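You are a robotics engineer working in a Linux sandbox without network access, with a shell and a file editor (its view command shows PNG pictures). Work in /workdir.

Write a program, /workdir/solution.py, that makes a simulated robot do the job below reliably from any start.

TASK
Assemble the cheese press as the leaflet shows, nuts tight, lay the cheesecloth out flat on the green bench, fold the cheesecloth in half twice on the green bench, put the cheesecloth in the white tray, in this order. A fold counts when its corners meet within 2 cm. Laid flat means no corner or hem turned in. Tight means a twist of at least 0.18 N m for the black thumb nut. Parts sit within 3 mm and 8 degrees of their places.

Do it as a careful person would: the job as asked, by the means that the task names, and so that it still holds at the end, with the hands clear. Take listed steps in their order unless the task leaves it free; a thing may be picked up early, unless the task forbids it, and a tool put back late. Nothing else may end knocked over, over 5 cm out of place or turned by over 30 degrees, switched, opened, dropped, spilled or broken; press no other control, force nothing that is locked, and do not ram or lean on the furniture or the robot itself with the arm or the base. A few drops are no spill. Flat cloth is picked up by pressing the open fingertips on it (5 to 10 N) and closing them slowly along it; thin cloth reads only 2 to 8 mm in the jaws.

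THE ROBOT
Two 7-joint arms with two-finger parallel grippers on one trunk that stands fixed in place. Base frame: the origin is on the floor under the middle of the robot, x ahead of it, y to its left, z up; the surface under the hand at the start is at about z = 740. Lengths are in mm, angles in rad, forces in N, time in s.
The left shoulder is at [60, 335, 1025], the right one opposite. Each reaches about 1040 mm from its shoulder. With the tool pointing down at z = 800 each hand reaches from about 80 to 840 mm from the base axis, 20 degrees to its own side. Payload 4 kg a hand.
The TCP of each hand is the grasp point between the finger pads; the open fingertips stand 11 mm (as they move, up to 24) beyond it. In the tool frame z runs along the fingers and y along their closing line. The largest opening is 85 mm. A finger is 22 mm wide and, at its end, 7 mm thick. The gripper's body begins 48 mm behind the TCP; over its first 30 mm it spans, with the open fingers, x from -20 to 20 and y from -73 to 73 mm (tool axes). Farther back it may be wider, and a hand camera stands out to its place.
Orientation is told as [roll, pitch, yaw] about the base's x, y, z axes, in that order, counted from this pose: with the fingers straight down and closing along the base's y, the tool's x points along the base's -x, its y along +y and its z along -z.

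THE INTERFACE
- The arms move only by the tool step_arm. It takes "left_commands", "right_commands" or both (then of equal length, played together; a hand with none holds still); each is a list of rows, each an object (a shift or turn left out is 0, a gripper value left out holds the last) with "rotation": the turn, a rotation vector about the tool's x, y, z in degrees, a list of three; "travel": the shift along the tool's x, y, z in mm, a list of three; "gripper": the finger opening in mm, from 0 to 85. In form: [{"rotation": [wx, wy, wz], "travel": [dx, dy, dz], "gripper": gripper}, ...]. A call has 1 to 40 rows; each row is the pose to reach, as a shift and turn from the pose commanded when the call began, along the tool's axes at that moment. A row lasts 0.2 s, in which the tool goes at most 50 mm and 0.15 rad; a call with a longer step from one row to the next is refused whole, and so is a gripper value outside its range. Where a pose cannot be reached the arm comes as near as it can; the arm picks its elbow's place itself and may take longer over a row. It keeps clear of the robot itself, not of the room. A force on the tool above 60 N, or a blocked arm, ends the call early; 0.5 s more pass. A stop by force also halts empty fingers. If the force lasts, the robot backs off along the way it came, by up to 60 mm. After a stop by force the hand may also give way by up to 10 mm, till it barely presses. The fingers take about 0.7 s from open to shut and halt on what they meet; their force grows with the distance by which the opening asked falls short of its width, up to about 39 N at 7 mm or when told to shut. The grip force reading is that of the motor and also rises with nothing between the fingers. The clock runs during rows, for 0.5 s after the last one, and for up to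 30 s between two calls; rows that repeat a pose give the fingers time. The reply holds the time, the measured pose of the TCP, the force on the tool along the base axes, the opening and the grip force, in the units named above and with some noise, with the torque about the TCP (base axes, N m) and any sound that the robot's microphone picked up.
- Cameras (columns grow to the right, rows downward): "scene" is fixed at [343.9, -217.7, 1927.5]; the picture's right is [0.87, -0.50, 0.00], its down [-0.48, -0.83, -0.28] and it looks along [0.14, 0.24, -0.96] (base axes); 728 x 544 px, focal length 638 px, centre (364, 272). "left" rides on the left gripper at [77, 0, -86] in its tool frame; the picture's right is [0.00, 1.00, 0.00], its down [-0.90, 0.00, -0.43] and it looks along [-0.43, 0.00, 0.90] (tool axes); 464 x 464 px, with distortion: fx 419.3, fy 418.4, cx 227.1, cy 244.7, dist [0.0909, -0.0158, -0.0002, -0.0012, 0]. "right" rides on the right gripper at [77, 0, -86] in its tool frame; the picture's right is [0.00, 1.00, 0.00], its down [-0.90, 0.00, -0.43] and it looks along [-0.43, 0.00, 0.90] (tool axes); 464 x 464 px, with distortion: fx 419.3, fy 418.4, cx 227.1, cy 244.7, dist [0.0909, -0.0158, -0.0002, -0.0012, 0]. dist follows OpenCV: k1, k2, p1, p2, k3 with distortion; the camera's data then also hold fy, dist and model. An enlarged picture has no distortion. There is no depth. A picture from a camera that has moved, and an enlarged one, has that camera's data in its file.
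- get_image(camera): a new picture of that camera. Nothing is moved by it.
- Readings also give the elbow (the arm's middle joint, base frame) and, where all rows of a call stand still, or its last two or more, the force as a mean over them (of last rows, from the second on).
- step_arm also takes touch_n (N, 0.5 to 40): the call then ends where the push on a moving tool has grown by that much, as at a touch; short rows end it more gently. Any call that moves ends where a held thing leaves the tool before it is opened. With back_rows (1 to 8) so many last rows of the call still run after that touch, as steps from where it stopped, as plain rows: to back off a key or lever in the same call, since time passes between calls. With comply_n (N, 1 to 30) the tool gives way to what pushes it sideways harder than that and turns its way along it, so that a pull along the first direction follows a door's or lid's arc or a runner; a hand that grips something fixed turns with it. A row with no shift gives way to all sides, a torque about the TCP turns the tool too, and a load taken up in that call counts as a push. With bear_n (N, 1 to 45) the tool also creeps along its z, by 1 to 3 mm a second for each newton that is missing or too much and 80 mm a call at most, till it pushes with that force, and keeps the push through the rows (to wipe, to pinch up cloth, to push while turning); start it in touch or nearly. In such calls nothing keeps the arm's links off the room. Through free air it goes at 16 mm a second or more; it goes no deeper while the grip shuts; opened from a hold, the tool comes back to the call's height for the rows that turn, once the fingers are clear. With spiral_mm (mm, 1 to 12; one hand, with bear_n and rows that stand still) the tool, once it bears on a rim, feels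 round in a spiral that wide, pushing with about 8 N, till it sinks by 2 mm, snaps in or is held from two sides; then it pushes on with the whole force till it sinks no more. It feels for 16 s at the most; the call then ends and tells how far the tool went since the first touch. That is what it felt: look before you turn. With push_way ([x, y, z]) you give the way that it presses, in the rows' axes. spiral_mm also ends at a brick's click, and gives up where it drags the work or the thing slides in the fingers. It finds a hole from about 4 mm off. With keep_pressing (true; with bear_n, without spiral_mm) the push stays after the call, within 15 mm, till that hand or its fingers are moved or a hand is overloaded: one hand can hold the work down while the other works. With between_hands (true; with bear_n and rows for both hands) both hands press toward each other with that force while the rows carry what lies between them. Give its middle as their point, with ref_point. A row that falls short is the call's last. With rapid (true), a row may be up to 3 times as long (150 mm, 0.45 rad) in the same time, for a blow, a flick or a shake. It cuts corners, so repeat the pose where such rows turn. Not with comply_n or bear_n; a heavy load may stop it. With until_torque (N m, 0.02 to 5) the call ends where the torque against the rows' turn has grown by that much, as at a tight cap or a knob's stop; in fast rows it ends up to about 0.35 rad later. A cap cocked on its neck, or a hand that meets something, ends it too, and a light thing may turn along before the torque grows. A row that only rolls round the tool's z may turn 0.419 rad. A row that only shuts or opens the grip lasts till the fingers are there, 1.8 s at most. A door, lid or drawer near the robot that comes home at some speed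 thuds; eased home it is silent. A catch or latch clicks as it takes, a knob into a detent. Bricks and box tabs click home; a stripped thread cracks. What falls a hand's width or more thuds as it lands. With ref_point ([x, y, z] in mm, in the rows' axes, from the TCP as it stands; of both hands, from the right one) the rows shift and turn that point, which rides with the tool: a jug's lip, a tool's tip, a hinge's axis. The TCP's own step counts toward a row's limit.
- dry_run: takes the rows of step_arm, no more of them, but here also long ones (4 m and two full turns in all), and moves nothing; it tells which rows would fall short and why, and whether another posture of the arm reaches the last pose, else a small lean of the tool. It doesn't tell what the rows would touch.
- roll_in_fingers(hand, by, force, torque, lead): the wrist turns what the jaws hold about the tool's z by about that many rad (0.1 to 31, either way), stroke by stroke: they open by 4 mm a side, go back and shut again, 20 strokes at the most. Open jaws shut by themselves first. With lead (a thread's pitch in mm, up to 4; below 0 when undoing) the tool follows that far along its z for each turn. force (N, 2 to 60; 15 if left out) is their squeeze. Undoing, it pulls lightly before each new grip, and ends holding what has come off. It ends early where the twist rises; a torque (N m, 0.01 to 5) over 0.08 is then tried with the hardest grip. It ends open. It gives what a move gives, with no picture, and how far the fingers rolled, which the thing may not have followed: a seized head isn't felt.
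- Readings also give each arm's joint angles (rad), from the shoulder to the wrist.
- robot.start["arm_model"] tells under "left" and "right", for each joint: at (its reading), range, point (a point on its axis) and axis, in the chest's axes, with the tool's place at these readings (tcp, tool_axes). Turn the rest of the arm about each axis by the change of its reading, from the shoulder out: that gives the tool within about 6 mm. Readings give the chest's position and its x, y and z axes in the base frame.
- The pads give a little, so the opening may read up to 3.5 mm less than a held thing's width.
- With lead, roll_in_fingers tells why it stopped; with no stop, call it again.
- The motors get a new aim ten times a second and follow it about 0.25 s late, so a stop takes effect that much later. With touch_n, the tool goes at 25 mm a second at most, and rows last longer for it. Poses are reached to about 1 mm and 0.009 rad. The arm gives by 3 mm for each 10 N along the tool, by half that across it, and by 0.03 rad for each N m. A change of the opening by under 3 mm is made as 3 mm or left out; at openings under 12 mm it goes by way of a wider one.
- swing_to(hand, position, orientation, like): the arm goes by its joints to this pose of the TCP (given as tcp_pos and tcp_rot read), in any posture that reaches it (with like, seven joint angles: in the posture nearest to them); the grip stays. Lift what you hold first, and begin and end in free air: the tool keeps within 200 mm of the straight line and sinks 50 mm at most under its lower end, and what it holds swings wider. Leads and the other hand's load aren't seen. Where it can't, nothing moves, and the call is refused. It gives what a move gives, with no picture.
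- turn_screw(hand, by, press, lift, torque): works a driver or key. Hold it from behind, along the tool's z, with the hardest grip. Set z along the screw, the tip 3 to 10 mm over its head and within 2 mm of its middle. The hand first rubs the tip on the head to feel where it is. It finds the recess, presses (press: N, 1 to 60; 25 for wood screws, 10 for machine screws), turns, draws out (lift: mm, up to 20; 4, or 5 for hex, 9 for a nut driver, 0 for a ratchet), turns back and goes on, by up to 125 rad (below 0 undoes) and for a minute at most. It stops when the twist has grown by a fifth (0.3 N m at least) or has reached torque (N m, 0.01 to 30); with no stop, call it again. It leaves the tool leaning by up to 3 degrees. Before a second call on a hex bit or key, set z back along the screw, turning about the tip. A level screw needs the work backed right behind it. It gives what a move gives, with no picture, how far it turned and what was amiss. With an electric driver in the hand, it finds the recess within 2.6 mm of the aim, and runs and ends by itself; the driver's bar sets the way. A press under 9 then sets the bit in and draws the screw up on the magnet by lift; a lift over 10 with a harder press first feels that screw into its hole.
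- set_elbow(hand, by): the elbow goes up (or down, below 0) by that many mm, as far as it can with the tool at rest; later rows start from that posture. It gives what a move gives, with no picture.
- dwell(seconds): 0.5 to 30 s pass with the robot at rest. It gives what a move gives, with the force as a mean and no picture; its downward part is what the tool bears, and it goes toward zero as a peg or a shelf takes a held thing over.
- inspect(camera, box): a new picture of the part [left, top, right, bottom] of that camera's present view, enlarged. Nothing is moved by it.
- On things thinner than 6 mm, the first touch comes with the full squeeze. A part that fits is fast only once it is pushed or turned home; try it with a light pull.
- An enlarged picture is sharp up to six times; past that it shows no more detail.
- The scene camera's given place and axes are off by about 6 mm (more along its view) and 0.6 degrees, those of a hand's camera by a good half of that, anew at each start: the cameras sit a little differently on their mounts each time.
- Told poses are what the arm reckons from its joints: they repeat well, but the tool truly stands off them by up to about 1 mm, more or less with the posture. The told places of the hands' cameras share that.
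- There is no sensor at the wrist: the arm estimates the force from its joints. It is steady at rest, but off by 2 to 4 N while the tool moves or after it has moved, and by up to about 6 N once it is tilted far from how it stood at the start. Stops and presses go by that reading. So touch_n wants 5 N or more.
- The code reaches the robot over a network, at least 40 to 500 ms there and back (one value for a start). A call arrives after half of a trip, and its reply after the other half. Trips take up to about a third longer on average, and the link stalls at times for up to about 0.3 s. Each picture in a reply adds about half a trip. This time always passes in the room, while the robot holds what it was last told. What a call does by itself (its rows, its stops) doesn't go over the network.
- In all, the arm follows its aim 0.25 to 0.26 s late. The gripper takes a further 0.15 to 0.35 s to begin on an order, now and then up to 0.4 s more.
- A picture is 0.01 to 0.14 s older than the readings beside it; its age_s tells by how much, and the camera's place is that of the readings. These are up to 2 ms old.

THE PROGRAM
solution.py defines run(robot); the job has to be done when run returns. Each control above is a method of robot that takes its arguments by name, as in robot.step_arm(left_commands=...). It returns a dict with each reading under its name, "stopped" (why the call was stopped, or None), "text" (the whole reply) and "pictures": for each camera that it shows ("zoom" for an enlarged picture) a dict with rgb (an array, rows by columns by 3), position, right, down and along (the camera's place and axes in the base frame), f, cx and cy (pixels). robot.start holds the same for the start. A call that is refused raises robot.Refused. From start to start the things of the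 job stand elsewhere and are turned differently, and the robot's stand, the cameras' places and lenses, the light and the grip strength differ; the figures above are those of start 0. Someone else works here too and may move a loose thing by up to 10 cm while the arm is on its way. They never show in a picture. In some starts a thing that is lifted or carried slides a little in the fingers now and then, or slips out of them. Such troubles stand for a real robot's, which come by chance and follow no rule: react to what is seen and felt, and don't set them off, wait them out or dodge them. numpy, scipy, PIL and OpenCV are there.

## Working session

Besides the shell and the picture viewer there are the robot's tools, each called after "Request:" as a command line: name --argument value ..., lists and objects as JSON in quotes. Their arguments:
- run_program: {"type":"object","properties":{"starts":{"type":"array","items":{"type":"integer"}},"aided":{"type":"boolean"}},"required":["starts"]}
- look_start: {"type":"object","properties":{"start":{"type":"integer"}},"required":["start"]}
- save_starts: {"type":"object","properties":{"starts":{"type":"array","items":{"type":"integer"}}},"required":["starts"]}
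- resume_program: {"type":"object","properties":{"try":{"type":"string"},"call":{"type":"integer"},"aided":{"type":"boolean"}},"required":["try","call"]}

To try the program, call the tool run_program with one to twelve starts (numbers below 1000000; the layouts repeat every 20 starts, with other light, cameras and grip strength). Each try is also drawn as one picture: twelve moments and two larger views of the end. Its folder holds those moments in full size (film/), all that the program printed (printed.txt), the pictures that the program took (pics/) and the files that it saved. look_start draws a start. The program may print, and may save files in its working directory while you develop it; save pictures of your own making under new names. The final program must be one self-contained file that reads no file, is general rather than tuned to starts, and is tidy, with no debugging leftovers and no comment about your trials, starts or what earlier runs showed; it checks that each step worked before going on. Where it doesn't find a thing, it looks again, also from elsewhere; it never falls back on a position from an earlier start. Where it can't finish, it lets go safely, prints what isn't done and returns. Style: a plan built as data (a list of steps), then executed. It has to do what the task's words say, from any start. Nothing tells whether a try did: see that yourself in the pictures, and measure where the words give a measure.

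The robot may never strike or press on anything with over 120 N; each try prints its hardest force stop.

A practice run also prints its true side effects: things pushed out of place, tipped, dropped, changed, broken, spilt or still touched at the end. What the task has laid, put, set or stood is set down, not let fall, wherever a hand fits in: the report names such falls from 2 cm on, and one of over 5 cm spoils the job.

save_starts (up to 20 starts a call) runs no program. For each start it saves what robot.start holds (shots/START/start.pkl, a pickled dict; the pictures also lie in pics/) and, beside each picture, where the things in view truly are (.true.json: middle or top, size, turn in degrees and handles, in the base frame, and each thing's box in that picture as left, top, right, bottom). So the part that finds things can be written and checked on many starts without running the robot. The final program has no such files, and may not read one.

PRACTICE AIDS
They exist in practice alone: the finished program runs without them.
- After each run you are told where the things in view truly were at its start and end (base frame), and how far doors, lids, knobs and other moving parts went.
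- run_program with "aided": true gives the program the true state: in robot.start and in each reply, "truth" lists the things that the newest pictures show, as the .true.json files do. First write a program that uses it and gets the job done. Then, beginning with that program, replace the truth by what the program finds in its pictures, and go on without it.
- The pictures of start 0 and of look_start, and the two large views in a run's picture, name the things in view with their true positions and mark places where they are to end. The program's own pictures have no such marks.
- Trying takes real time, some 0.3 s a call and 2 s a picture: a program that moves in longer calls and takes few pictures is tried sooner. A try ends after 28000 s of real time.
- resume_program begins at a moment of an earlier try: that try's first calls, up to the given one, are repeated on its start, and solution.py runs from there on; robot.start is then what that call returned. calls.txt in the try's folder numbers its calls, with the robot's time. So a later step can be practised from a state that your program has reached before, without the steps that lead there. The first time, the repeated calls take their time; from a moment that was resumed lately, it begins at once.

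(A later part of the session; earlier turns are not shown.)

```bash
cd /workdir && ls dev && wc -l dev/[0-9]*.py && cat dev/60_fold.py
```

```text
10_core.py
20_vision.py
25_models.py
30_parts.py
35_job.py
40_press.py
50_cloth.py
60_fold.py
80_exec.py
aid.py
base0.py
build.sh
cdev.py
cl.py
cl2.py
cl3.py
cl4.py
counter
cs.sh
cs2.sh
cs3.sh
cs4.sh
cs5.sh
dims.py
flip_60_fold.txt
g.py
grid.py
main_c1.py
main_c10.py
main_c11.py
main_c12.py
main_c13.py
main_c14.py
main_c15.py
main_c16.py
main_c17.py
main_c18.py
main_c19.py
main_c2.py
main_c20.py
main_c21.py
main_c22.py
main_c23.py
main_c24.py
main_c3.py
main_c4.py
main_c5.py
main_c6.py
main_c7.py
main_c8.py
main_c9.py
main_d1.py
main_d2.py
main_d3.py
main_d4.py
main_d5.py
main_data.py
main_e1.py
main_f1.py
main_g1.py
main_g2.py
main_g3.py
main_g4.py
main_h1.py
main_h2.py
main_k1.py
main_k2.py
main_p1.py
main_p2.py
main_p3.py
main_p4.py
main_p5.py
main_p6.py
main_r1.py
main_r2.py
main_r3.py
main_r4.py
mock.py
nip.py
nip_old.py
old058_50_cloth.txt
old058_60_fold.txt
old059_60_fold.txt
old063_50_cloth.txt
old063_60_fold.txt
old064_50_cloth.txt
old064_60_fold.txt
old071_60_fold.txt
old2_50_cloth.txt
old_50_cloth.py
old_60_fold.txt
quick.py
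res.py
show.py
sum.sh
tools.py
trace.py
  311 dev/10_core.py
   91 dev/20_vision.py
  269 dev/25_models.py
   26 dev/30_parts.py
   81 dev/35_job.py
  402 dev/40_press.py
  294 dev/50_cloth.py
  191 dev/60_fold.py
   94 dev/80_exec.py
 1759 total


# ---------------------------------------------------------------- the cloth: laying it flat

FLAT_LANE = Lane(160, 175, 160, 160, vec(480, 0, 0), hands=((0, 145, 70), (115, 115, 60)))
TRAY_AREA = vec(560, -340, BENCH), 240
TRAY_PLAY = 17.0


def see_tray(job):
    for tray in find_from_afar(job.overview, TRAY, *TRAY_AREA)[:1]:
        return tray
    raise Trouble("the tray was not found")


def slide_tray(job, shift):
    """Draws the tray along the bench, with the right hand's open fingers inside its leading wall."""
    job.survey()
    tray = see_tray(job)
    way = along(nearest_yaw(tray.yaw, heading(shift), PI / 2))
    inside = Nip(tray.p + way * 85 + UP * 10, heading(way) + PI / 2, -1 if way[1] > 0 else 1).opened("right", 85)
    come_over(job, {"right": inside}, 85)
    job.arms.lower("right", inside.p[2], speed=60)
    job.arms.move("right", job.arms.aim["right"].shifted(way * (TRAY_PLAY + norm(shift))), speed=40)
    job.arms.move("right", job.arms.aim["right"].shifted(-way * 10), speed=60)
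    lift_off(job, ["right"], 70)
    job.survey()
    job.tray_aside += at_height(see_tray(job).p - tray.p, 0)


def make_room(job):
    """Slides the tray aside if the bench is too narrow for the cloth."""
    job.survey()
    if not norm(job.tray_aside) and FLAT_LANE.find(job)[1] < 14:
        slide_tray(job, vec(0, -55, 0))


def return_tray(job):
    if norm(job.tray_aside) > 20:
        slide_tray(job, -job.tray_aside)
    if norm(job.tray_aside) > 30:
        raise Trouble("the tray is not back in its place")


def draw_out(job, sheet):
    """Hangs the cloth by its near corners and draws it along the bench. Returns where the hands let it go.

    Of a folded cloth only the upper layer is taken, with both fingers on it.
    """
    def line(x, z, slack=0.0, splay=0.0):
        return {hand: Nip(lane.place(vec(x, (CLOTH / 2 - 36 - slack) * side, z)), lane.yaw + side * PI / 2, -side, splay)
                for hand, side in SIDE.items()}

    if job.folded and sheet.size[1] < 0.8 * CLOTH:
        raise Trouble("the cloth's corners cannot be told apart")
    lane, _ = FLAT_LANE.find(job)
    nips = {}
    for hand, corner in zip(HANDS, sheet.corners[2:]):
        out = heading(sum(sheet.hems(corner))) + PI - SIDE[hand] * PI / 4
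        nips[hand] = Nip(at_height(corner, BENCH) + along(out - SIDE[hand] * PI / 2) * 6, out, -SIDE[hand])
    held = scoop(job, nips, opening=40, force=7, outside=-8 if job.folded else 3)
    near = lane.local(np.mean([nip.point for nip in held.values()], axis=0))[0]
    carry(job, posed(held, up=36), speed=100)
    carry(job, *map(posed, (line(near + 40, 135, 5), line(40, 320), line(200, 320, splay=-0.2))), speed=200, rest=1)
    job.folded = False
    check_holding(job)
    carry(job, *map(posed, (line(200, 296, splay=-0.2), line(-20, 46), line(-70, 13), line(-141, 11))), speed=150, rest=1)
    carry(job, posed(line(-146, 8)), speed=80)
    open_along(job, {hand: lane.R[:, 1] * side for hand, side in SIDE.items()}, 46)
    lift_off(job)
    return line(-146, 0)


def smooth_corner(job, sheet, hand, nip):
    """Wipes out the ridge that the hand has left at its corner, if the corner has not sprung out by itself."""
    local = Frame(nip.point, about_z(nip.out)).local(sheet.outline)
    reach = local[np.abs(local[:, 1] + 4 * nip.camera) < 9, 0].max(initial=0)
    if not 5 < reach < 30:
        return
    astride = {face: nip.moved(reach + face - 15) for face in (8, -9)}
    come_over(job, {hand: astride[8].opened(hand, 30)}, 30)
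    carry(job, {hand: astride[8].moved(up=21).opened(hand, 30)}, speed=100, rest=2)
    carry(job, *({hand: astride[-9].moved(up=up).opened(hand, 30)} for up in (4, 1)), speed=60)
    wipe_outward(job, {hand: astride[-9]}, 30, 30 + min(46 - reach, 42))


def pull_taut(job, sheet):
    """Presses near the far left and near right corners and slides them apart."""
    inward = -sheet.frame.R[:, 0] - sheet.frame.R[:, 1]
    spots = {"left": sheet.corners[1] + inward * 40, "right": sheet.corners[3] - inward * 8}
    yaws = {"left": sheet.frame.yaw + PI / 2, "right": easy_yaw("right", spots["right"])}
    apart = unit(spots["left"] - spots["right"])
    press_at(job, {hand: tips_at(hand, at_height(spots[hand], BENCH), yaws[hand]) for hand in HANDS}, 0, 5)
    job.arms.play({hand: [job.arms.aim[hand].shifted(apart * side * way) for way in (*np.linspace(3, 12, 4), 12)]
                   for hand, side in SIDE.items()}, bear_n=5)
    lift_off(job)


def lay_flat(job):
    ends = draw_out(job, see_cloth(job, closely=True))
    smooth_corner(job, see_cloth(job), "right", ends["right"])
    pull_taut(job, see_cloth(job))
    if not see_cloth(job).lies_flat:
        raise Trouble("the cloth does not lie flat")


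# ---------------------------------------------------------------- the cloth: folding it and putting it away

STRIP = vec(156, 315)
STACK = vec(160, 155)


def fold_over(job, middle, grips, end):
    """Lifts the cloth by the ridge that the hands hold, so that its halves fall together, and lays it down.

    The ridge lies along the y of the frame middle. It is drawn along the x of the frame end, up to that frame.
    grips tells for each hand its place on the ridge, the side of its camera and its splay.
    """
    def line(frame, x, z, roll=0.0):
        return {hand: Nip(frame.place(vec(x, y + 2 * np.sign(y), z)), frame.yaw, camera, splay).pose(hand, -0.55 * roll)
                for hand, (y, camera, splay) in grips.items()}

    hang = CLOTH / 2 - 16
    carry(job, line(middle, 0, 23), line(middle, 0, hang + 49), speed=130)
    carry(job, line(end, -hang - 85, hang + 51), speed=130, rest=2)
    check_holding(job)
    carry(job, line(end, -hang - 85, hang - 2), line(end, -hang - 15, hang - 27),
          line(end, -50, 45, 0.7), line(end, -12, 12, 1), line(end, 0, 8, 1), speed=120, rest=1)
    ahead, aims = end.R[:, 0], job.arms.aim
    open_along(job, dict.fromkeys(HANDS, ahead + UP * 0.52), 30)
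    carry(job, *({hand: within_reach(hand, aims[hand].shifted(shift)) for hand in HANDS}
                 for shift in (ahead * 14, ahead * 24 + UP * 30)), speed=100)


def nips_on(middle, grips):
    return {hand: Nip(middle.place(vec(0, y, 0)), middle.yaw, camera, splay) for hand, (y, camera, splay) in grips.items()}


def fold_once(job):
    """Folds the near half under the far half. The hems end on the far side, where the lower one sticks out a little."""
    sheet = see_cloth(job, closely=True)
    if not sheet.measures(CLOTH, 14):
        raise Spoilt("the cloth no longer lies flat")
    left, right = (np.mean(sheet.span(0, y), axis=0) for y in (130, -130))
    across = np.mean(sheet.span(1, 0), axis=0) - sheet.frame.p
    yaw = (heading(left - right) - PI / 2 + sheet.frame.yaw) / 2
    middle = Frame(at_height((left + right) / 2 + across + along(yaw) * 2, BENCH + 2), about_z(yaw + PI))
    grips = {hand: (-(CLOTH / 2 - 27) * side, side, 0.0) for hand, side in SIDE.items()}
    pinch(job, nips_on(middle, grips), opening=50, force=8, ease=14)
    job.folded = True
    fold_over(job, middle, grips, middle @ Frame(vec(np.clip(middle.p[0] - 400, 55, 130), 0, 0)))
    strip = see_cloth(job)
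    if not strip.measures(STRIP, 7.5) or max(map(strip.corner_gap, strip.corners[:2])) > 17:
        raise Spoilt("the corners do not meet")


def fold_again(job, sweep=True, splay=0.25, inset=14, opening=48, force=8):
    """Folds the strip's right half under its left half.

    The left hand leans so that its fingers bear on the lower hem. So both layers rise in the ridge.
    """
    strip = see_cloth(job, closely=True)
    if not strip.measures(STRIP, 16):
        raise Spoilt("the first fold has come apart")
    spine, hem = strip.frame.local(strip.span(0, -10))[:, 0] + (16, -inset)
    middle = Frame(at_height(strip.frame.place(vec((spine + hem) / 2, 0, 0)), BENCH + 2), about_z(strip.frame.yaw - PI / 2))
    grips = {"left": ((hem - spine) / 2, 1, splay), "right": ((spine - hem) / 2, -1, 0.0)}
    pinch(job, nips_on(middle, grips), opening, force, 14, sweep)
    fold_over(job, middle @ Frame(vec(-(opening - 14) / 2 * sweep, 0, 0)), grips, middle @ Frame(vec(62, 0, 0)))
    if not see_cloth(job).measures(STACK, 30):
        raise Spoilt("the ends do not meet")


def put_in_tray(job):
    """Takes the folded cloth by its spine and draws it over the tray's rim, so that its layers trail in order."""
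    def place(x, z):
        return {"right": Nip(tray.p + along(way) * x + UP * z, way, 1).pose("right")}

    stack = see_cloth(job)
    tray = see_tray(job)
    spine = Nip(at_height(stack.span(1, 0)[0], BENCH), stack.frame.yaw - PI / 2, 1)
    way = nearest_yaw(tray.yaw, (spine.out + heading(tray.p - spine.point)) / 2, PI / 2)
    held = scoop(job, {"right": spine}, opening=26, force=12, outside=5, thickness=2.5)
    carry(job, posed(held, 12, 22), posed(held, 45, 72), speed=70)
    check_holding(job)
    carry(job, place(-150, 72), place(-70, 72), place(15, 60), place(50, 30), place(62, 14), speed=80, rest=1)
    check_holding(job)
    open_along(job, {"right": along(way)}, 36)
    lift_off(job, held, 70)
    if np.abs(tray.local(see_cloth(job).outline)[:, :2]).max() > 128:
        raise Trouble("the cloth does not lie inside the tray")
```

```bash
cd /workdir && cat dev/50_cloth.py dev/80_exec.py dev/main_h2.py dev/build.sh
```

```text
# ---------------------------------------------------------------- the cloth: seeing it

CLOTH = 310.0
CLOTH_TOP = BENCH + 3
CORNERS = ((1, -1), (1, 1), (-1, 1), (-1, -1))


@dataclass
class Sheet:
    """The cloth from above: its outline, and the rectangle that fits it, with x about away from the robot."""
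    outline: np.ndarray
    frame: Frame
    size: np.ndarray

    @staticmethod
    def of(outline):
        yaw = wrap(math.radians(cv2.minAreaRect(outline[:, :2].astype(np.float32))[2]), PI / 2)
        frame = Frame(outline.mean(axis=0), about_z(yaw))
        for _ in range(3):
            local, turns, ends = frame.local(outline), [], []
            for axis in (0, 1):
                across = local[:, 1 - axis]
                middle = np.abs(across) < 0.8 * np.percentile(np.abs(across), 90)
                for side in (-1, 1):
                    edge = middle & (local[:, axis] * side > 0)
                    slope, end = np.polyfit(across[edge], local[edge, axis], 1)
                    turns.append((slope if axis else -slope, edge.sum()))
                    ends.append(end)
            ends = np.reshape(ends, (2, 2))
            turn = np.average([turn for turn, _ in turns], weights=[count ** 2.0 for _, count in turns])
            frame = frame @ Frame(vec(*ends.mean(axis=1), 0), about_z(turn))
        return Sheet(outline, frame, ends[:, 1] - ends[:, 0])

    @property
    def corners(self):
        """Far right, far left, near left and near right."""
        local = self.frame.local(self.outline)[:, :2]
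        return self.outline[[np.argmax(local @ signs) for signs in CORNERS]]

    def span(self, axis, place):
        """The two ends of the cloth along one of its axes, on the line that is this far from its middle."""
        local = self.frame.local(self.outline)
        halves = [local[local[:, axis] * side > 0] for side in (-1, 1)]
        misses = [np.abs(half[:, 1 - axis] - place) for half in halves]
        return [self.frame.place(half[miss < miss.min() + 15].mean(axis=0)) for half, miss in zip(halves, misses)]

    def hems(self, corner):
        """The directions of the two edges that leave this corner."""
        offsets = self.outline - corner
        distance = np.linalg.norm(offsets, axis=1)
        ways = (offsets / np.maximum(distance, 1)[:, None])[(distance > 15) & (distance < 42)]
        sides = np.cross(ways.mean(axis=0), ways)[:, 2] > 0
        return unit(ways[sides].mean(axis=0)), unit(ways[~sides].mean(axis=0))

    def corner_gap(self, corner):
        """How far apart the outline shows the layers' corners near this one."""
        line = ndimage.gaussian_filter1d(self.outline[:, :2], 1.5, axis=0, mode="wrap")
        step = max(1, round(3 / np.linalg.norm(np.diff(line, axis=0), axis=1).mean()))
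        ways = np.arctan2(*(np.roll(line, -step, axis=0) - line).T)
        bend = wrap(ways - np.roll(ways, step))
        bend *= np.sign(bend.sum())
        sharp = (bend > 0.45) & (bend == ndimage.maximum_filter1d(bend, 2 * step + 1, mode="wrap"))
        tips = line[sharp & (np.linalg.norm(line - corner[:2], axis=1) < 55)]
        return max((norm(a - b) for a in tips for b in tips), default=0.0)

    def measures(self, size, tolerance):
        return np.abs(self.size - size).max() < tolerance

    @property
    def lies_flat(self):
        return self.measures(CLOTH, 12) and all(np.dot(*self.hems(corner)) > -0.42 for corner in self.corners)


def cloth_mask(view):
    tints = view.bench_tints(1.2)
    return cleaned((tints[..., 1] < -0.15) & (-tints[..., 1] > 0.62 * tints[..., 0]) & (tints[..., 2] > -0.6), 5)


def close_cloth_mask(view):
    """The cloth in a close picture, with the rim at which a sheen hides its colour."""
    tints, coloured = view.bench_tints(1.2), cloth_mask(view) > 0
    body = cleaned(coloured, 25) > 0
    if not body.any():
        return body
    redness, blueness, _ = np.median(tints[body], axis=0)
    pale = (tints[..., 0] > 0.7 * redness) & (tints[..., 1] < 0.3 * blueness) & (tints[..., 2] > -0.3)
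    return cleaned((ndimage.distance_transform_edt(~body) < 20) & (coloured | pale), 5)


def cloth_outline(view):
    for contour in contours_of(cloth_mask(view))[:1]:
        outline = view.on_level(contour, CLOTH_TOP)
        if cv2.contourArea(outline[:, :2].astype(np.float32)) > 0.1 * CLOTH ** 2:
            return outline
    raise Trouble("the cloth was not found")


def see_cloth(job, closely=False):
    """The cloth as the scene camera shows it. A closer look with the left hand first corrects that camera."""
    rough = cloth_outline(job.survey())
    low, high = rough.min(axis=0), rough.max(axis=0)
    view = job.zoom((low + high) / 2, *((high - low)[:2] / 2 + 30))
    if closely:
        sheet = Sheet.of(cloth_outline(view))
        yaw = nearest_yaw(sheet.frame.yaw, easy_yaw("left", sheet.frame.p), PI / 2)
        above = Pose(at_height(sheet.frame.p + along(yaw) * 60, 1070), yaw, 0.44 * np.cross(UP, along(yaw)))
        job.arms.swing("left", within_reach("left", above))
        job.arms.grip("left", 0)
        nearby = Sheet(cloth_outline(job.look("left")), sheet.frame, sheet.size)
        for pixel, seen, true in zip(job.scene.pixels(sheet.corners), sheet.corners, nearby.corners):
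            if norm(seen - true) < 25:
                job.add_landmark(job.scene.on_level(pixel, CLOTH_TOP), true)
        view.remount(job.mounts["scene"])
        job.arms.park()
    return Sheet.of(cloth_outline(view))


@dataclass
class Lane:
    """The bench that a move needs: how far it goes each way from the cloth's middle, and where that is best.

    hands are (x, y, radius) discs in which a hand comes down lower than the press stands.
    """
    back: float
    ahead: float
    left: float
    right: float
    wanted: np.ndarray
    hands: tuple

    def find(self, job):
        """The frame near the wanted place that has most bare bench round the lane, and how much that is."""
        room = job.room(cv2.dilate(cloth_mask(job.overview), np.ones((7, 7), np.uint8)))
        press = np.min([np.linalg.norm(GROUND - job.base.place(vec(x, 0, 0)), axis=-1) for x in range(-80, 81, 20)], axis=0) - 18
        spots = [(room, x, y, 0) for x in np.linspace(-self.back, self.ahead, 25) for y in (-self.right, self.left)]
        spots += [(room, x, y, 0) for x in (-self.back, 0, self.ahead) for y in np.linspace(-self.right, self.left, 25)]
        spots += [(press, *disc) for disc in self.hands]
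        distance = np.linalg.norm(GROUND - at_height(self.wanted, BENCH), axis=-1)
        choices = []
        for yaw in np.radians(np.arange(-20, 21, 4)):
            spare = np.min([ndimage.shift(free, -(about_z(yaw) @ vec(x, y, 0))[:2] / GRID, order=0, cval=-50) - radius
                            for free, x, y, radius in spots], axis=0)
            rating = np.minimum(spare, 16) - 0.0008 * distance ** 2 - 12 * abs(yaw)
            best = np.unravel_index(rating.argmax(), rating.shape)
            choices.append((rating[best], Frame(GROUND[best], about_z(yaw)), spare[best]))
        return max(choices, key=lambda choice: choice[0])[1:]


# ---------------------------------------------------------------- the cloth: holding it

TIP = fingertip(0)


def tips_at(hand, point, yaw, lean=np.zeros(3)):
    """The pose in which the shut fingertips are at the point, leaning more if the arm needs that."""
    lean = within_reach(hand, Pose(point + turned(lean) @ UP * TIP, yaw, lean)).lean
    return Pose(point + turned(lean) @ UP * TIP, yaw, lean)


@dataclass
class Nip:
    """A hand's place at a ridge of cloth: where its shut fingertips are, and which way is out across the ridge.

    camera is 1 or -1 for the way along the ridge that the hand's camera is on; splay leans the wrist that way.
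    """
    point: np.ndarray
    out: float
    camera: float
    splay: float = 0.0

    @property
    def ridge(self):
        return along(self.out + self.camera * PI / 2)

    def pose(self, hand, roll=0.0):
        """With a roll, the wrist leans inward across the ridge."""
        yaw = nearest_yaw(heading(self.ridge) + PI, easy_yaw(hand, self.point))
        lean = turned(np.cross(along(self.out), UP) * roll) @ turned(np.cross(UP, self.ridge) * self.splay)
        level = Pose.of(Frame(self.point, lean @ about_z(yaw) @ FINGERS_DOWN), yaw)
        return tips_at(hand, self.point, level.yaw, level.lean)

    def opened(self, hand, gap):
        """The pose in which the lowest edges of the open fingers are at the nip's height."""
        pose = self.pose(hand)
        return pose.shifted(UP * 11 * math.sin(norm(pose.lean)) + pose.frame.R[:, 2] * (TIP - fingertip(gap)))

    def moved(self, outward=0.0, up=0.0):
        return Nip(self.point + along(self.out) * outward + UP * up, self.out, self.camera, self.splay)

    def toward(self, other, share):
        return Nip(self.point + (other.point - self.point) * share, self.out + wrap(other.out - self.out) * share,
                   self.camera, self.splay + (other.splay - self.splay) * share)


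def posed(nips, outward=0.0, up=0.0, roll=0.0):
    return {hand: nip.moved(outward, up).pose(hand, roll) for hand, nip in nips.items()}


def carry(job, *stages, **options):
    """Moves the hands together through stages, each of which has a pose for every one of them."""
    job.arms.move_both({hand: [stage[hand] for stage in stages] for hand in stages[0]}, **options)


def come_over(job, poses, opening):
    """Brings the hands through free air to a little above these poses."""
    arms = job.arms
    middle = np.mean([pose.p for pose in poses.values()], axis=0)
    for hand in sorted(poses, key=lambda hand: -poses[hand].p[0]):
        if norm((arms.aim[hand].p - poses[hand].p)[:2]) > 200:
            arms.rise(TRAVEL_Z, [hand])
            aside = poses[hand].shifted(unit(at_height(poses[hand].p - middle, 0)) * 30)
            try:
                arms.swing(hand, within_reach(hand, aside.at(TRAVEL_Z)))
            except Trouble:
                arms.travel(hand, within_reach(hand, aside.at(TRAVEL_Z)))
    carry(job, {hand: pose.shifted(UP * 60) for hand, pose in poses.items()}, grip=opening)


def pinch(job, nips, opening, force, ease, sweep=False, thickness=0.0):
    """Presses the open fingers on the cloth and shuts them slowly. From the gap ease on, they no longer press.

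    With sweep the inner finger stays put. The hand rolls so that it stands higher than the outer one by thickness.
    """
    def pose(hand, gap, reach):
        shut = nips[hand].moved((gap - opening) / 2 * sweep, thickness / 2).pose(hand, -thickness / (max(gap, 14) + 7))
        return shut.shifted(UP * 11 * math.sin(norm(shut.lean)) + shut.frame.R[:, 2] * (TIP - reach))

    arms, reach = job.arms, fingertip(opening)
    touch = {hand: pose(hand, opening, reach) for hand in nips}
    come_over(job, touch, opening)
    carry(job, *({hand: touch[hand].shifted(UP * rise) for hand in nips} for rise in (40, 8, 4, 1)), grip=opening)
    bear_down(job, nips, force)
    gaps = [*np.linspace(opening, ease, math.ceil((opening - ease) / 6) + 1)[1:], ease, ease, ease]
    arms.play({hand: [pose(hand, gap, 0.3 * reach + 0.7 * fingertip(gap + 6)).shifted(arms.aim[hand].p - touch[hand].p)
                      for gap in gaps] for hand in nips}, gaps, bear_n=force)
    job.pinched_at = touch
    arms.play({hand: [arms.aim[hand].shifted(UP * 1.5)] * 6 for hand in nips}, [ease, ease, 0, 0, 0, 0])
    check_holding(job)


def holds_cloth(job, hand):
    return 0.7 < job.arms.gap(hand) < 16


def check_holding(job):
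    for hand in job.pinched_at:
        if not holds_cloth(job, hand):
            raise Trouble(f"the {hand} hand does not hold the cloth")


def scoop(job, nips, opening, force, outside, thickness=0.0, ease=14.0):
    """One finger pins the cloth and the other, from outside the edge, pushes the edge up against it. Returns the holds."""
    pinch(job, {hand: nip.moved(outside - opening / 2) for hand, nip in nips.items()}, opening, force, ease, True, thickness)
    return {hand: nip.moved(outside - opening + ease / 2) for hand, nip in nips.items()}


def open_along(job, ways, opening):
    """Opens the fingers while each hand moves its way by half the opening."""
    arms = job.arms
    gaps = [*np.linspace(14, opening, math.ceil((opening - 14) / 8) + 1), opening]
    arms.play({hand: [arms.aim[hand].shifted(way * gap / 2) for gap in gaps] for hand, way in ways.items()}, gaps)
    job.pinched_at = {}


def lift_off(job, hands=HANDS, by=34.0):
    arms = job.arms
    carry(job, {hand: within_reach(hand, arms.aim[hand].shifted(UP * by)) for hand in hands}, speed=100)


def bear_down(job, hands, force):
    job.arms.play({hand: [job.arms.aim[hand]] * 4 for hand in hands}, bear_n=force)


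def press_at(job, poses, opening, force):
    """Brings the fingertips down on the cloth in these poses."""
    come_over(job, poses, opening)
    carry(job, *({hand: pose.shifted(UP * up) for hand, pose in poses.items()} for up in (30, 16, 8, 3)), grip=opening)
    bear_down(job, poses, force)


def wipe_outward(job, nips, first, last, force=6.0):
    """The fingers press at the nips, open by first. The inner one stays there while the outer one wipes outward."""
    def pose(hand, gap):
        return nips[hand].moved((gap - first) / 2).opened(hand, gap)

    arms = job.arms
    bear_down(job, nips, force)
    start = max(first + 6, 13)
    gaps = [*np.linspace(start, last, math.ceil((last - start) / 6) + 1)] + [last] * 2
    arms.play({hand: [pose(hand, gap).shifted(arms.aim[hand].p - pose(hand, first).p) for gap in gaps] for hand in nips},
              gaps, bear_n=force)
    lift_off(job, nips)


# ---------------------------------------------------------------- the plan

@dataclass
class Step:
    """One step of the plan. Its action checks its own result and raises Trouble if that is not right.

    If the trouble has spoilt earlier work, the plan goes back by so many steps.
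    """
    name: str
    action: object
    arguments: tuple = ()
    back: int = 0
    tries: int = 4


PLAN = [
    Step("find the base", find_base),
    Step("bring the base within reach", bring_in_reach),
    Step("stand the hoop on the base", install, (HOOP_PART,)),
    Step("put the follower in the hoop", install, (FOLLOWER_PART,)),
    Step("put the bar on the rods", install, (BAR_PART,)),
    Step("start the first nut", install, (NUT_PART, -ROD_X)),
    Step("start the second nut", install, (NUT_PART, ROD_X)),
    Step("tighten the nuts", tighten_nuts),
    Step("make room for the cloth", make_room),
    Step("lay the cloth out flat", lay_flat, tries=6),
    Step("fold the cloth in half", fold_once, back=1),
    Step("fold the cloth in half again", fold_again, back=2),
    Step("put the tray back in its place", return_tray),
    Step("put the cloth in the tray", put_in_tray),
]


def recover(job):
    """Sets down what is carried and takes the hands up, open, from wherever they were stopped."""
    arms = job.arms
    for hand in HANDS:
        arms.resync(hand)
    if job.carried is not None:
        part = job.carried[0]
        arms.grip("left", 0)
        if arms.gap("left") > part.width - 3.5:
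            set_down(job)
        job.carried = None
    pinched_at, job.pinched_at = job.pinched_at, {}
    if any(holds_cloth(job, hand) and arms.aim[hand].p[2] > pose.p[2] + 25 for hand, pose in pinched_at.items()):
        carry(job, *({hand: pose.shifted(UP * up) for hand, pose in pinched_at.items()} for up in (70, 20)), speed=100)
    if "right_still pressing with" in arms.reading:
        release_base(job)
    for hand in HANDS:
        if arms.tool(hand).p[2] < 930:
            arms.grip(hand, min(85.0, max(arms.gap(hand) + 14, 30)))
            arms.move(hand, within_reach(hand, arms.aim[hand].at(950)), speed=120)


def attempt(job, name, action, *arguments):
    """Runs the action. Returns the trouble that it met, or None."""
    try:
        action(job, *arguments)
    except (Trouble, ValueError, TypeError, IndexError) as trouble:
        print(f"{name}: {trouble}")
        return trouble
    return None


def execute(job, plan):
    """Carries out the steps in their order, trying again after trouble. Returns those that are not done."""
    index, failures = 0, [0] * len(plan)
    while index < len(plan):
        step = plan[index]
        trouble = attempt(job, step.name, step.action, *step.arguments)
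        if trouble is None:
            index += 1
            continue
        attempt(job, "let go", recover)
        failures[index] += 1
        if failures[index] >= step.tries:
            break
        if isinstance(trouble, Spoilt):
            index -= step.back
    return plan[index:]


def run(robot):
    job = Job(robot)
    left_over = execute(job, PLAN)
    if left_over:
        attempt(job, "put the tray back", return_tray)
        attempt(job, "let go", recover)
        print("Not done: " + "; ".join(step.name for step in left_over))
    else:
        print("Done: the press is assembled and the folded cloth lies in the tray.")
N=startno()
_bd=bear_down
def bear_down(job,*a):
    _bd(job,*a)
    if caller(3)=='fold_again': zs(job,'touch','left')
VAR={18:{},19:{},22:{},26:{'sweep':False},32:{'sweep':False},73:{'splay':0.12,'inset':11},25:{'splay':0.36,'inset':15}}
A=VAR.get(N,{}); print('V',A)
def f1(job):
    try: fold_once(job)
    except Spoilt as t: print('F1 SPOILT',t)
PLAN[10].action=f1
PLAN[11].action=lambda job:fold_again(job,**A)
for s in PLAN[9:]: s.tries=1
PLAN[9].tries=3
if 'mock' in os.getcwd():
    Sheet.measures=lambda *a:True; Sheet.lies_flat=True; Sheet.corner_gap=lambda *a:0
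    PLAN[8].action=lambda job:job.survey()
PLAN=PLAN[:1]+PLAN[8:12]+PLAN[13:]
#!/bin/bash
# usage: build.sh [dev mains...]  -> solution.py
cd /workdir
cat dev/[1-9][0-9]_*.py "$@" > solution.py && python3 -m py_compile solution.py
```

```bash
cd /workdir && cat dev/10_core.py dev/35_job.py dev/cl4.py dev/quick.py dev/cs5.sh
```

```text
"""Assemble the cheese press, then spread, fold and put away the cheesecloth.

Lengths are in mm and angles in rad, in the robot's base frame unless a name says otherwise.
"""
import math
from dataclasses import dataclass, field

import cv2
import numpy as np
from scipy import ndimage
from scipy.optimize import least_squares
from scipy.spatial.transform import Rotation

PI = math.pi
HANDS = ("left", "right")
SIDE = {"left": 1.0, "right": -1.0}
UP = np.array([0.0, 0.0, 1.0])
FINGERS_DOWN = np.diag([-1.0, 1.0, -1.0])
BENCH = 740.0
TRAVEL_Z = 975.0


class Trouble(Exception):
    """A step did not work out; it may be tried again."""


class Spoilt(Trouble):
    """The work of earlier steps is lost too."""


# ---------------------------------------------------------------- geometry

def vec(*values):
    return np.array(values, float)


def norm(v):
    return float(np.linalg.norm(v))


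def unit(v):
    return np.asarray(v, float) / max(norm(v), 1e-9)


def at_height(point, z):
    return vec(point[0], point[1], z)


def heading(v):
    return math.atan2(v[1], v[0])


def along(angle):
    return vec(math.cos(angle), math.sin(angle), 0.0)


def wrap(angle, period=2 * PI):
    return (angle + period / 2) % period - period / 2


def turned(rotvec):
    return Rotation.from_rotvec(rotvec).as_matrix()


def about_z(angle):
    return turned(UP * angle)


def rotvec_of(matrix):
    return Rotation.from_matrix(matrix).as_rotvec()


def swing(a, b):
    """The smallest rotation, as a vector, that takes direction a to direction b."""
    axis = np.cross(a, b)
    return unit(axis) * math.atan2(norm(axis), float(np.dot(a, b)))


@dataclass
class Frame:
    """A rigid placement: origin p, and the axes as the columns of R."""
    p: np.ndarray
    R: np.ndarray = field(default_factory=lambda: np.eye(3))

    def __matmul__(self, other):
        return Frame(self.p + self.R @ other.p, self.R @ other.R)

    def inverse(self):
        return Frame(-self.R.T @ self.p, self.R.T)

    def place(self, points):
        return np.asarray(points, float) @ self.R.T + self.p

    def local(self, points):
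        return (np.asarray(points, float) - self.p) @ self.R

    def nudged(self, step):
        return Frame(self.p + step[:3], turned(step[3:6]) @ self.R)

    @property
    def yaw(self):
        return heading(self.R[:, 0])

    @property
    def tilt(self):
        return math.acos(min(1.0, abs(self.R[2, 2])))


@dataclass
class Pose:
    """A tool pose. Its yaw is not wrapped: 0 and 2 pi are the two ends of the wrist's travel."""
    p: np.ndarray
    yaw: float = PI
    lean: np.ndarray = field(default_factory=lambda: np.zeros(3))

    @staticmethod
    def of(frame, near_yaw):
        lean = swing(-UP, frame.R[:, 2])
        yaw = heading((turned(-lean) @ frame.R @ FINGERS_DOWN)[:, 0])
        return Pose(frame.p.copy(), near_yaw + wrap(yaw - near_yaw), lean)

    @property
    def frame(self):
        return Frame(self.p, turned(self.lean) @ about_z(self.yaw) @ FINGERS_DOWN)

    def shifted(self, shift):
        return Pose(self.p + shift, self.yaw, self.lean)

    def at(self, z):
        return Pose(at_height(self.p, z), self.yaw, self.lean)

    def toward(self, other, share):
        return Pose(self.p + (other.p - self.p) * share, self.yaw + (other.yaw - self.yaw) * share,
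                    self.lean + (other.lean - self.lean) * share)


def shoulder(hand):
    return vec(60.0, 335.0 * SIDE[hand], 1025.0)


def easy_yaw(hand, point):
    """The yaw at which the wrist is in the middle of its travel over this point."""
    return PI + heading(point - shoulder(hand))


def nearest_yaw(yaw, wanted, period=2 * PI):
    return wanted + wrap(yaw - wanted, period)


def stretch(hand, pose):
    """How far the wrist is from the shoulder in this pose."""
    return norm(pose.p - 310 * pose.frame.R[:, 2] - shoulder(hand))


def within_reach(hand, pose):
    """The pose, leaning toward the shoulder or away from it as far as the arm needs."""
    inward = np.cross(UP, unit(at_height(shoulder(hand) - pose.p, 0)))
    way = inward if stretch(hand, pose) > 500 else -inward
    for angle in np.arange(0, 1.2, 0.02):
        leaning = Pose(pose.p, pose.yaw, pose.lean + way * angle)
        if 248 < stretch(hand, leaning) < 724:
            break
    return leaning


# ---------------------------------------------------------------- the arms

class Arms:
    """Moves the two arms in base-frame poses and keeps their latest readings."""

    def __init__(self, robot):
        self.robot = robot
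        self.reading = robot.start
        self.aim = {}
        for hand in HANDS:
            self.resync(hand)

    def call(self, name, **arguments):
        try:
            reply = getattr(self.robot, name)(**arguments)
        except self.robot.Refused as refusal:
            raise Trouble(f"{name} was refused: {refusal}") from refusal
        if "left_tcp_pos" in reply:
            self.reading = reply
        return reply

    def tool(self, hand):
        turn = Rotation.from_euler("xyz", self.reading[hand + "_tcp_rot"]).as_matrix()
        return Frame(vec(*self.reading[hand + "_tcp_pos"]), turn @ FINGERS_DOWN)

    def joints(self, hand):
        return vec(*self.reading[hand + "_joint angles"])

    def gap(self, hand):
        return float(self.reading[hand + "_finger_gap"])

    def force(self, hand):
        return vec(*self.reading.get(hand + "_mean force", self.reading[hand + "_ft_force"]))

    def resync(self, hand):
        """Takes the measured pose as the aim. The last joint tells how far the wrist is wound."""
        tool = self.tool(hand)
        self.aim[hand] = Pose.of(tool, easy_yaw(hand, tool.p) - SIDE[hand] * self.joints(hand)[6])

    def rows(self, hand, poses, grips=None):
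        start = self.aim[hand].frame.inverse()
        rows = []
        for i, pose in enumerate(poses):
            step = start @ pose.frame
            rows.append({"travel": step.p.tolist(), "rotation": np.degrees(rotvec_of(step.R)).tolist()})
            if grips is not None and grips[i] is not None:
                rows[-1]["gripper"] = float(grips[i])
        return rows

    def play(self, paths, grips=None, **options):
        """Runs one pose a row for each hand in paths. Returns why it was stopped, or None."""
        for first in range(0, len(next(iter(paths.values()))), 40):
            part = slice(first, first + 40)
            commands = {hand + "_commands": self.rows(hand, path[part], grips and grips[part])
                        for hand, path in paths.items()}
            reply = self.call("step_arm", **commands, **options)
            stopped = reply["stopped"] or ("out of reach" if "out of reach" in reply["text"] else None)
            for hand, path in paths.items():
                self.aim[hand] = path[part][-1]
                if stopped or "bear_n" in options:
                    self.resync(hand)
            if stopped:
                return stopped
        return None

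    def trace(self, routes, speed):
        """Cuts routes (equally many way poses for each hand) into rows."""
        paths = {hand: [] for hand in routes}
        here = {hand: self.aim[hand] for hand in routes}
        for goals in zip(*routes.values()):
            count = 1
            for hand, goal in zip(routes, goals):
                turn = abs(goal.yaw - here[hand].yaw) + norm(goal.lean - here[hand].lean)
                count = max(count, math.ceil(norm(goal.p - here[hand].p) / (0.2 * speed)), math.ceil(turn / 0.14))
            for hand, goal in zip(routes, goals):
                paths[hand] += [here[hand].toward(goal, (i + 1) / count) for i in range(count)]
                here[hand] = goal
        return paths

    def move_both(self, routes, speed=230.0, grip=None, rest=0, **options):
        paths = self.trace(routes, speed)
        paths = {hand: path + path[-1:] * rest for hand, path in paths.items()}
        count = len(next(iter(paths.values())))
        return self.play(paths, None if grip is None else [grip] * count, **options)

    def move(self, hand, *route, **options):
        return self.move_both({hand: route}, **options)

    def grip(self, hand, opening):
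        return self.play({hand: [self.aim[hand]] * 2}, [opening] * 2)

    def settle(self, hand, pose):
        """Goes to the pose and takes out what the readings show of the remaining error."""
        self.move(hand, pose, speed=100)
        for _ in range(3):
            tool, aim = Pose.of(self.tool(hand), pose.yaw), self.aim[hand]
            if norm((tool.p - pose.p)[:2]) < 0.3 and abs(tool.yaw - pose.yaw) < 0.003:
                return
            self.move(hand, Pose(aim.p + pose.p - tool.p, aim.yaw + pose.yaw - tool.yaw, aim.lean))

    def lower(self, hand, z, touch=7.0, speed=25.0):
        """Feels its way straight down to z. Returns how far above z it ended."""
        self.move(hand, self.aim[hand].at(z), speed=speed, touch_n=touch)
        return self.tool(hand).p[2] - z

    def press_down(self, paths, force, grips=None, **options):
        """Runs the paths while the hands push down with this force."""
        frame = self.aim[next(iter(paths))].frame
        return self.play(paths, grips, bear_n=force, push_way=(frame.R.T @ -UP).tolist(), **options)

    def crossing(self, hand, pose, height):
        """A route to the pose that goes up to this height, across and down."""
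        here = self.aim[hand]
        top = [here.at(max(here.p[2], height)), pose.at(max(pose.p[2], height))]
        return [within_reach(hand, way) for way in top] + [pose]

    def travel(self, hand, pose, height=TRAVEL_Z, **options):
        stopped = self.move(hand, *self.crossing(hand, pose, height), **options)
        if stopped and norm(self.tool(hand).p - pose.p) > 8:
            raise Trouble(f"the {hand} hand did not get through: {stopped}")

    def swing(self, hand, pose):
        """Goes to the pose by the joints, through free air, and ends with the elbow a little outward."""
        bearing = SIDE[hand] * heading(pose.p - shoulder(hand))
        twist = SIDE[hand] * (pose.yaw - easy_yaw(hand, pose.p))
        turn = Rotation.from_matrix(pose.frame.R @ FINGERS_DOWN).as_euler("xyz")
        self.call("swing_to", hand=hand, position=pose.p.tolist(), orientation=turn.tolist(),
                  like=[-bearing - 0.5, 0.6, -0.7, 1.4, 0.35, 1.3, -twist - 0.3])
        self.resync(hand)

    def rise(self, height, hands=HANDS):
        low = [hand for hand in hands if self.aim[hand].p[2] < height - 5]
        if low:
            self.move_both({hand: [within_reach(hand, self.aim[hand].at(height))] for hand in low})

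    def park(self, hands=HANDS):
        """Takes the arms out of the scene camera's way."""
        spots = {hand: Pose(vec(400, 620 * SIDE[hand], 1020), PI + 0.7 * SIDE[hand]) for hand in hands}
        away = [hand for hand in hands if norm(self.aim[hand].p - spots[hand].p) > 8]
        self.rise(TRAVEL_Z, away)
        for hand in sorted(away, key=lambda hand: self.aim[hand].p[0]):
            try:
                self.swing(hand, spots[hand])
            except Trouble:
                self.move(hand, within_reach(hand, self.aim[hand].shifted(vec(0, 200 * SIDE[hand], 0))))
                self.swing(hand, spots[hand])


# ---------------------------------------------------------------- what the robot knows

GRID = 5.0
GROUND = np.stack(np.meshgrid(np.arange(200, 900, GRID), np.arange(-400, 600, GRID), BENCH, indexing="ij"), -1)[:, :, 0]


class Job:
    """The arms, the cameras and what has been found so far."""

    def __init__(self, robot):
        self.arms = Arms(robot)
        self.scene = View(self.arms.call("get_image", camera="scene")["pictures"]["scene"])
        self.mounts = {camera: np.zeros(6) for camera in ("scene", *HANDS)}
        self.landmarks = []
        self.overview = None
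        self.base = None
        self.fitted = []
        self.loose_nuts = []
        self.carried = None
        self.wound = {-ROD_X: 0.0, ROD_X: 0.0}
        self.tray_aside = np.zeros(3)
        self.pinched_at = {}
        self.folded = False

    def look(self, hand):
        picture = self.arms.call("get_image", camera=hand)["pictures"][hand]
        return View(picture, self.mounts[hand], [(fingers(self.arms.gap(hand)), self.arms.tool(hand))])

    def zoom(self, centre, half_x, half_y):
        """An enlarged scene picture of this part of the bench."""
        corners = [at_height(centre, BENCH + 20) + vec(a * half_x, b * half_y, 0) for a in (-1, 1) for b in (-1, 1)]
        pixels = self.scene.pixels(np.array(corners))
        box = np.clip([*pixels.min(0), *pixels.max(0)], 0, [*self.scene.size] * 2)
        reply = self.arms.call("inspect", camera="scene", box=[int(value) for value in box])
        return View(reply["pictures"]["zoom"], self.mounts["scene"])

    def survey(self):
        """Parks the arms and takes a picture of the whole bench."""
        self.arms.park()
        self.overview = View(self.arms.call("get_image", camera="scene")["pictures"]["scene"], self.mounts["scene"])
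        return self.overview

    def add_landmark(self, seen, true):
        """Corrects the scene camera by a point that it showed at seen and a hand's camera at true."""
        self.scene.remount(self.mounts["scene"])
        self.landmarks.append((self.scene.pixels(seen), true))
        pixels, points = (np.array(part) for part in zip(*self.landmarks))

        def misses(mount):
            self.scene.remount(mount)
            return np.r_[np.arcsinh((self.scene.pixels(points) - pixels).ravel() / 0.7), mount / (2 * MOUNT_DOUBT)]

        self.mounts["scene"] = least_squares(misses, np.zeros(6), x_scale=MOUNT_DOUBT).x
        self.scene.remount(self.mounts["scene"])

    def room(self, also_free=None):
        """For each place of GROUND, how far it is from all but bare bench; below zero where it is covered."""
        pixels = self.overview.pixels(GROUND)
        tints = sample(self.overview.bench_tints(2.0), pixels)
        bare = (tints[..., 0] < 0.17) & (np.abs(tints[..., 1] + 0.02) < 0.1)
        if also_free is not None:
            bare |= sample(also_free, pixels) > 0
        bare = np.pad(cleaned(bare & self.overview.shows(pixels)), 1)
        return GRID * (ndimage.distance_transform_edt(bare) - ndimage.distance_transform_edt(1 - bare))[1:-1, 1:-1]

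    def free_spot(self, footprint):
        """A level frame on bare bench in the left hand's easy reach, with room for these (x, radius) discs."""
        room = self.room()
        distance = np.linalg.norm((GROUND - shoulder("left"))[..., :2], axis=-1)
        awkward = 0.5 * np.maximum(np.abs(distance - 470) - 170, 0) + 0.01 * distance
        for rod in rods_of(self.base):
            awkward += np.maximum(125 - np.linalg.norm(GROUND - rod, axis=-1), 0)
        choices = []
        for yaw in np.arange(12) * PI / 12:
            spare = np.min([ndimage.shift(room, -along(yaw)[:2] * x / GRID, order=0) - radius for x, radius in footprint], axis=0)
            rating = np.minimum(spare, 20) - awkward
            choices.append((rating.max(), GROUND.reshape(-1, 3)[rating.argmax()], yaw))
        _, place, yaw = max(choices, key=lambda choice: choice[0])
        return Frame(place, about_z(yaw))
LAST=[None]
_call2=Arms.call
def _keepreply(self,name,**k):
    r=_call2(self,name,**k)
    if r.get('pictures') and 'truth' in r: LAST[0]=r
    return r
Arms.call=_keepreply
def truecorners():
    c=thing(LAST[0],'cheesecloth') if LAST[0] else None; return np.array(c[0]['own_corners']) if c else np.zeros((4,3))
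def spreadof(K): return '%d/%d'%tuple(round(max(norm((a-b)[:n]) for a in K for b in K)) for n in(2,3))
def I(v): return np.rint(v).astype(int).tolist()
def zs(job,tag,cam='right'):
    r=job.arms.call('get_image',camera=cam); _k[0]+=1; Image.fromarray(r['pictures'][cam]['rgb']).save(f's{_k[0]:02d}_{tag}.png')
    pickle.dump((r['pictures'][cam],job.arms.tool(cam).p,job.arms.tool(cam).R,job.arms.gap(cam),job.mounts[cam],truecorners()),open(f's{_k[0]:02d}_{tag}.pkl','wb'))
import sys
def caller(n=2):
    f=sys._getframe(n); return f.f_code.co_name
CNT={}
TAG=['']
_zoom=Job.zoom
def _z(self,*a):
    v=_zoom(self,*a); _k[0]+=1; Image.fromarray(v.rgb).save(f's{_k[0]:02d}_z{TAG[0]}.png')
    pickle.dump((LAST[0] and LAST[0]['pictures'].get('zoom'),self.mounts['scene'],truecorners()),open(f's{_k[0]:02d}_z{TAG[0]}.pkl','wb')); return v
Job.zoom=_z
_see=see_cloth
SH=[None]
def see_cloth(job,closely=False):
    who=caller(); CNT[who]=CNT.get(who,0)+1
    t={('fold_once',1):'F0',('fold_once',2):'F1',('fold_again',2):'F2',('put_in_tray',2):'T'}.get((who,CNT[who]),''); TAG[0]=t
    s=_see(job,closely); K=truecorners(); SH[0]=s
    L=s.frame.local(K); c=thing(LAST[0],'cheesecloth') if LAST[0] else None
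    if t=='F0': print('F0',I(s.size),'K',*[I(l[:2]) for l in L],c and c[0]['lies_open'])
    if t=='F1': print('F1',I(s.size),'miss',I((K[0]-K[3])@s.frame.R),I((K[1]-K[2])@s.frame.R),'gap',I([s.corner_gap(c) for c in s.corners[:2]]))
    if t in('F2','T'):
        D=(K-K.mean(0))@s.frame.R; print(t,I(s.size),'SPREAD',spreadof(K),'x',I(D[:,0]),'y',I(D[:,1]),'z',I(K[:,2]-740))
    return s
_att=attempt
def attempt(job,name,action,*a):
    CNT.clear(); return _att(job,name,action,*a)
_ch=check_holding
def check_holding(job):
    print(' g',*[job.arms.gap(h) for h in job.pinched_at])
    if caller(3)=='fold_again': probe(job,'hang' if caller()=='fold_over' else 'held')
    _ch(job)
def probe(job,tag):
    zs(job,tag,'left'); D=SH[0].frame.local(truecorners())
    print(' ',tag,'x',I(D[:,0]),'y',I(D[:,1]),'z',I(D[:,2]+3))
_oa=open_along
def open_along(job,*a):
    if caller(3)=='fold_again': probe(job,'down')
    _oa(job,*a)
_lf=Lane.find
def _find(self,job):
    r=_lf(self,job); print(' L',I(r[0].p[:2]),round(math.degrees(r[0].yaw)),round(r[1])); return r
Lane.find=_find
def _fb(job):
    if 'mock' in os.getcwd(): job.base=Frame(vec(600,280,740)); return
    job.survey(); b=thing(LAST[0],'cheese press base')[0]
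    job.base=Frame(at_height(b['centre'],BENCH),about_z(math.radians(b['yaw'])))
PLAN[0].action=_fb
_see0=_see
def _see(job,closely=False):
    s=_see0(job,False)
    if closely and 'mock' not in os.getcwd():
        K=truecorners(); n=0
        for seen in s.corners:
            t=min(K,key=lambda k:norm((k-seen)[:2]))
            if norm((t-seen)[:2])<25: job.add_landmark(job.scene.on_level(job.scene.pixels(seen),CLOTH_TOP),at_height(t,CLOTH_TOP))
        s=_see0(job,False)
    return s
#!/bin/bash
for d in $(ls -d /workdir/runs/$1* | sort -V); do echo "## $(basename $d) $(cat $d/log.txt | grep -v '^ L\|^ *q \|: *$\|stops so far[^|]*$\|^ tray' | grep -v "${3:-^NONE}" | cut -c1-${2:-100}| tr '\n' ';' | sed 's/, /,/g; s/  */ /g; s/approached as far as the arm can//g') $(grep -A12 Traceback $d/printed.txt | tail -4)"; done
```

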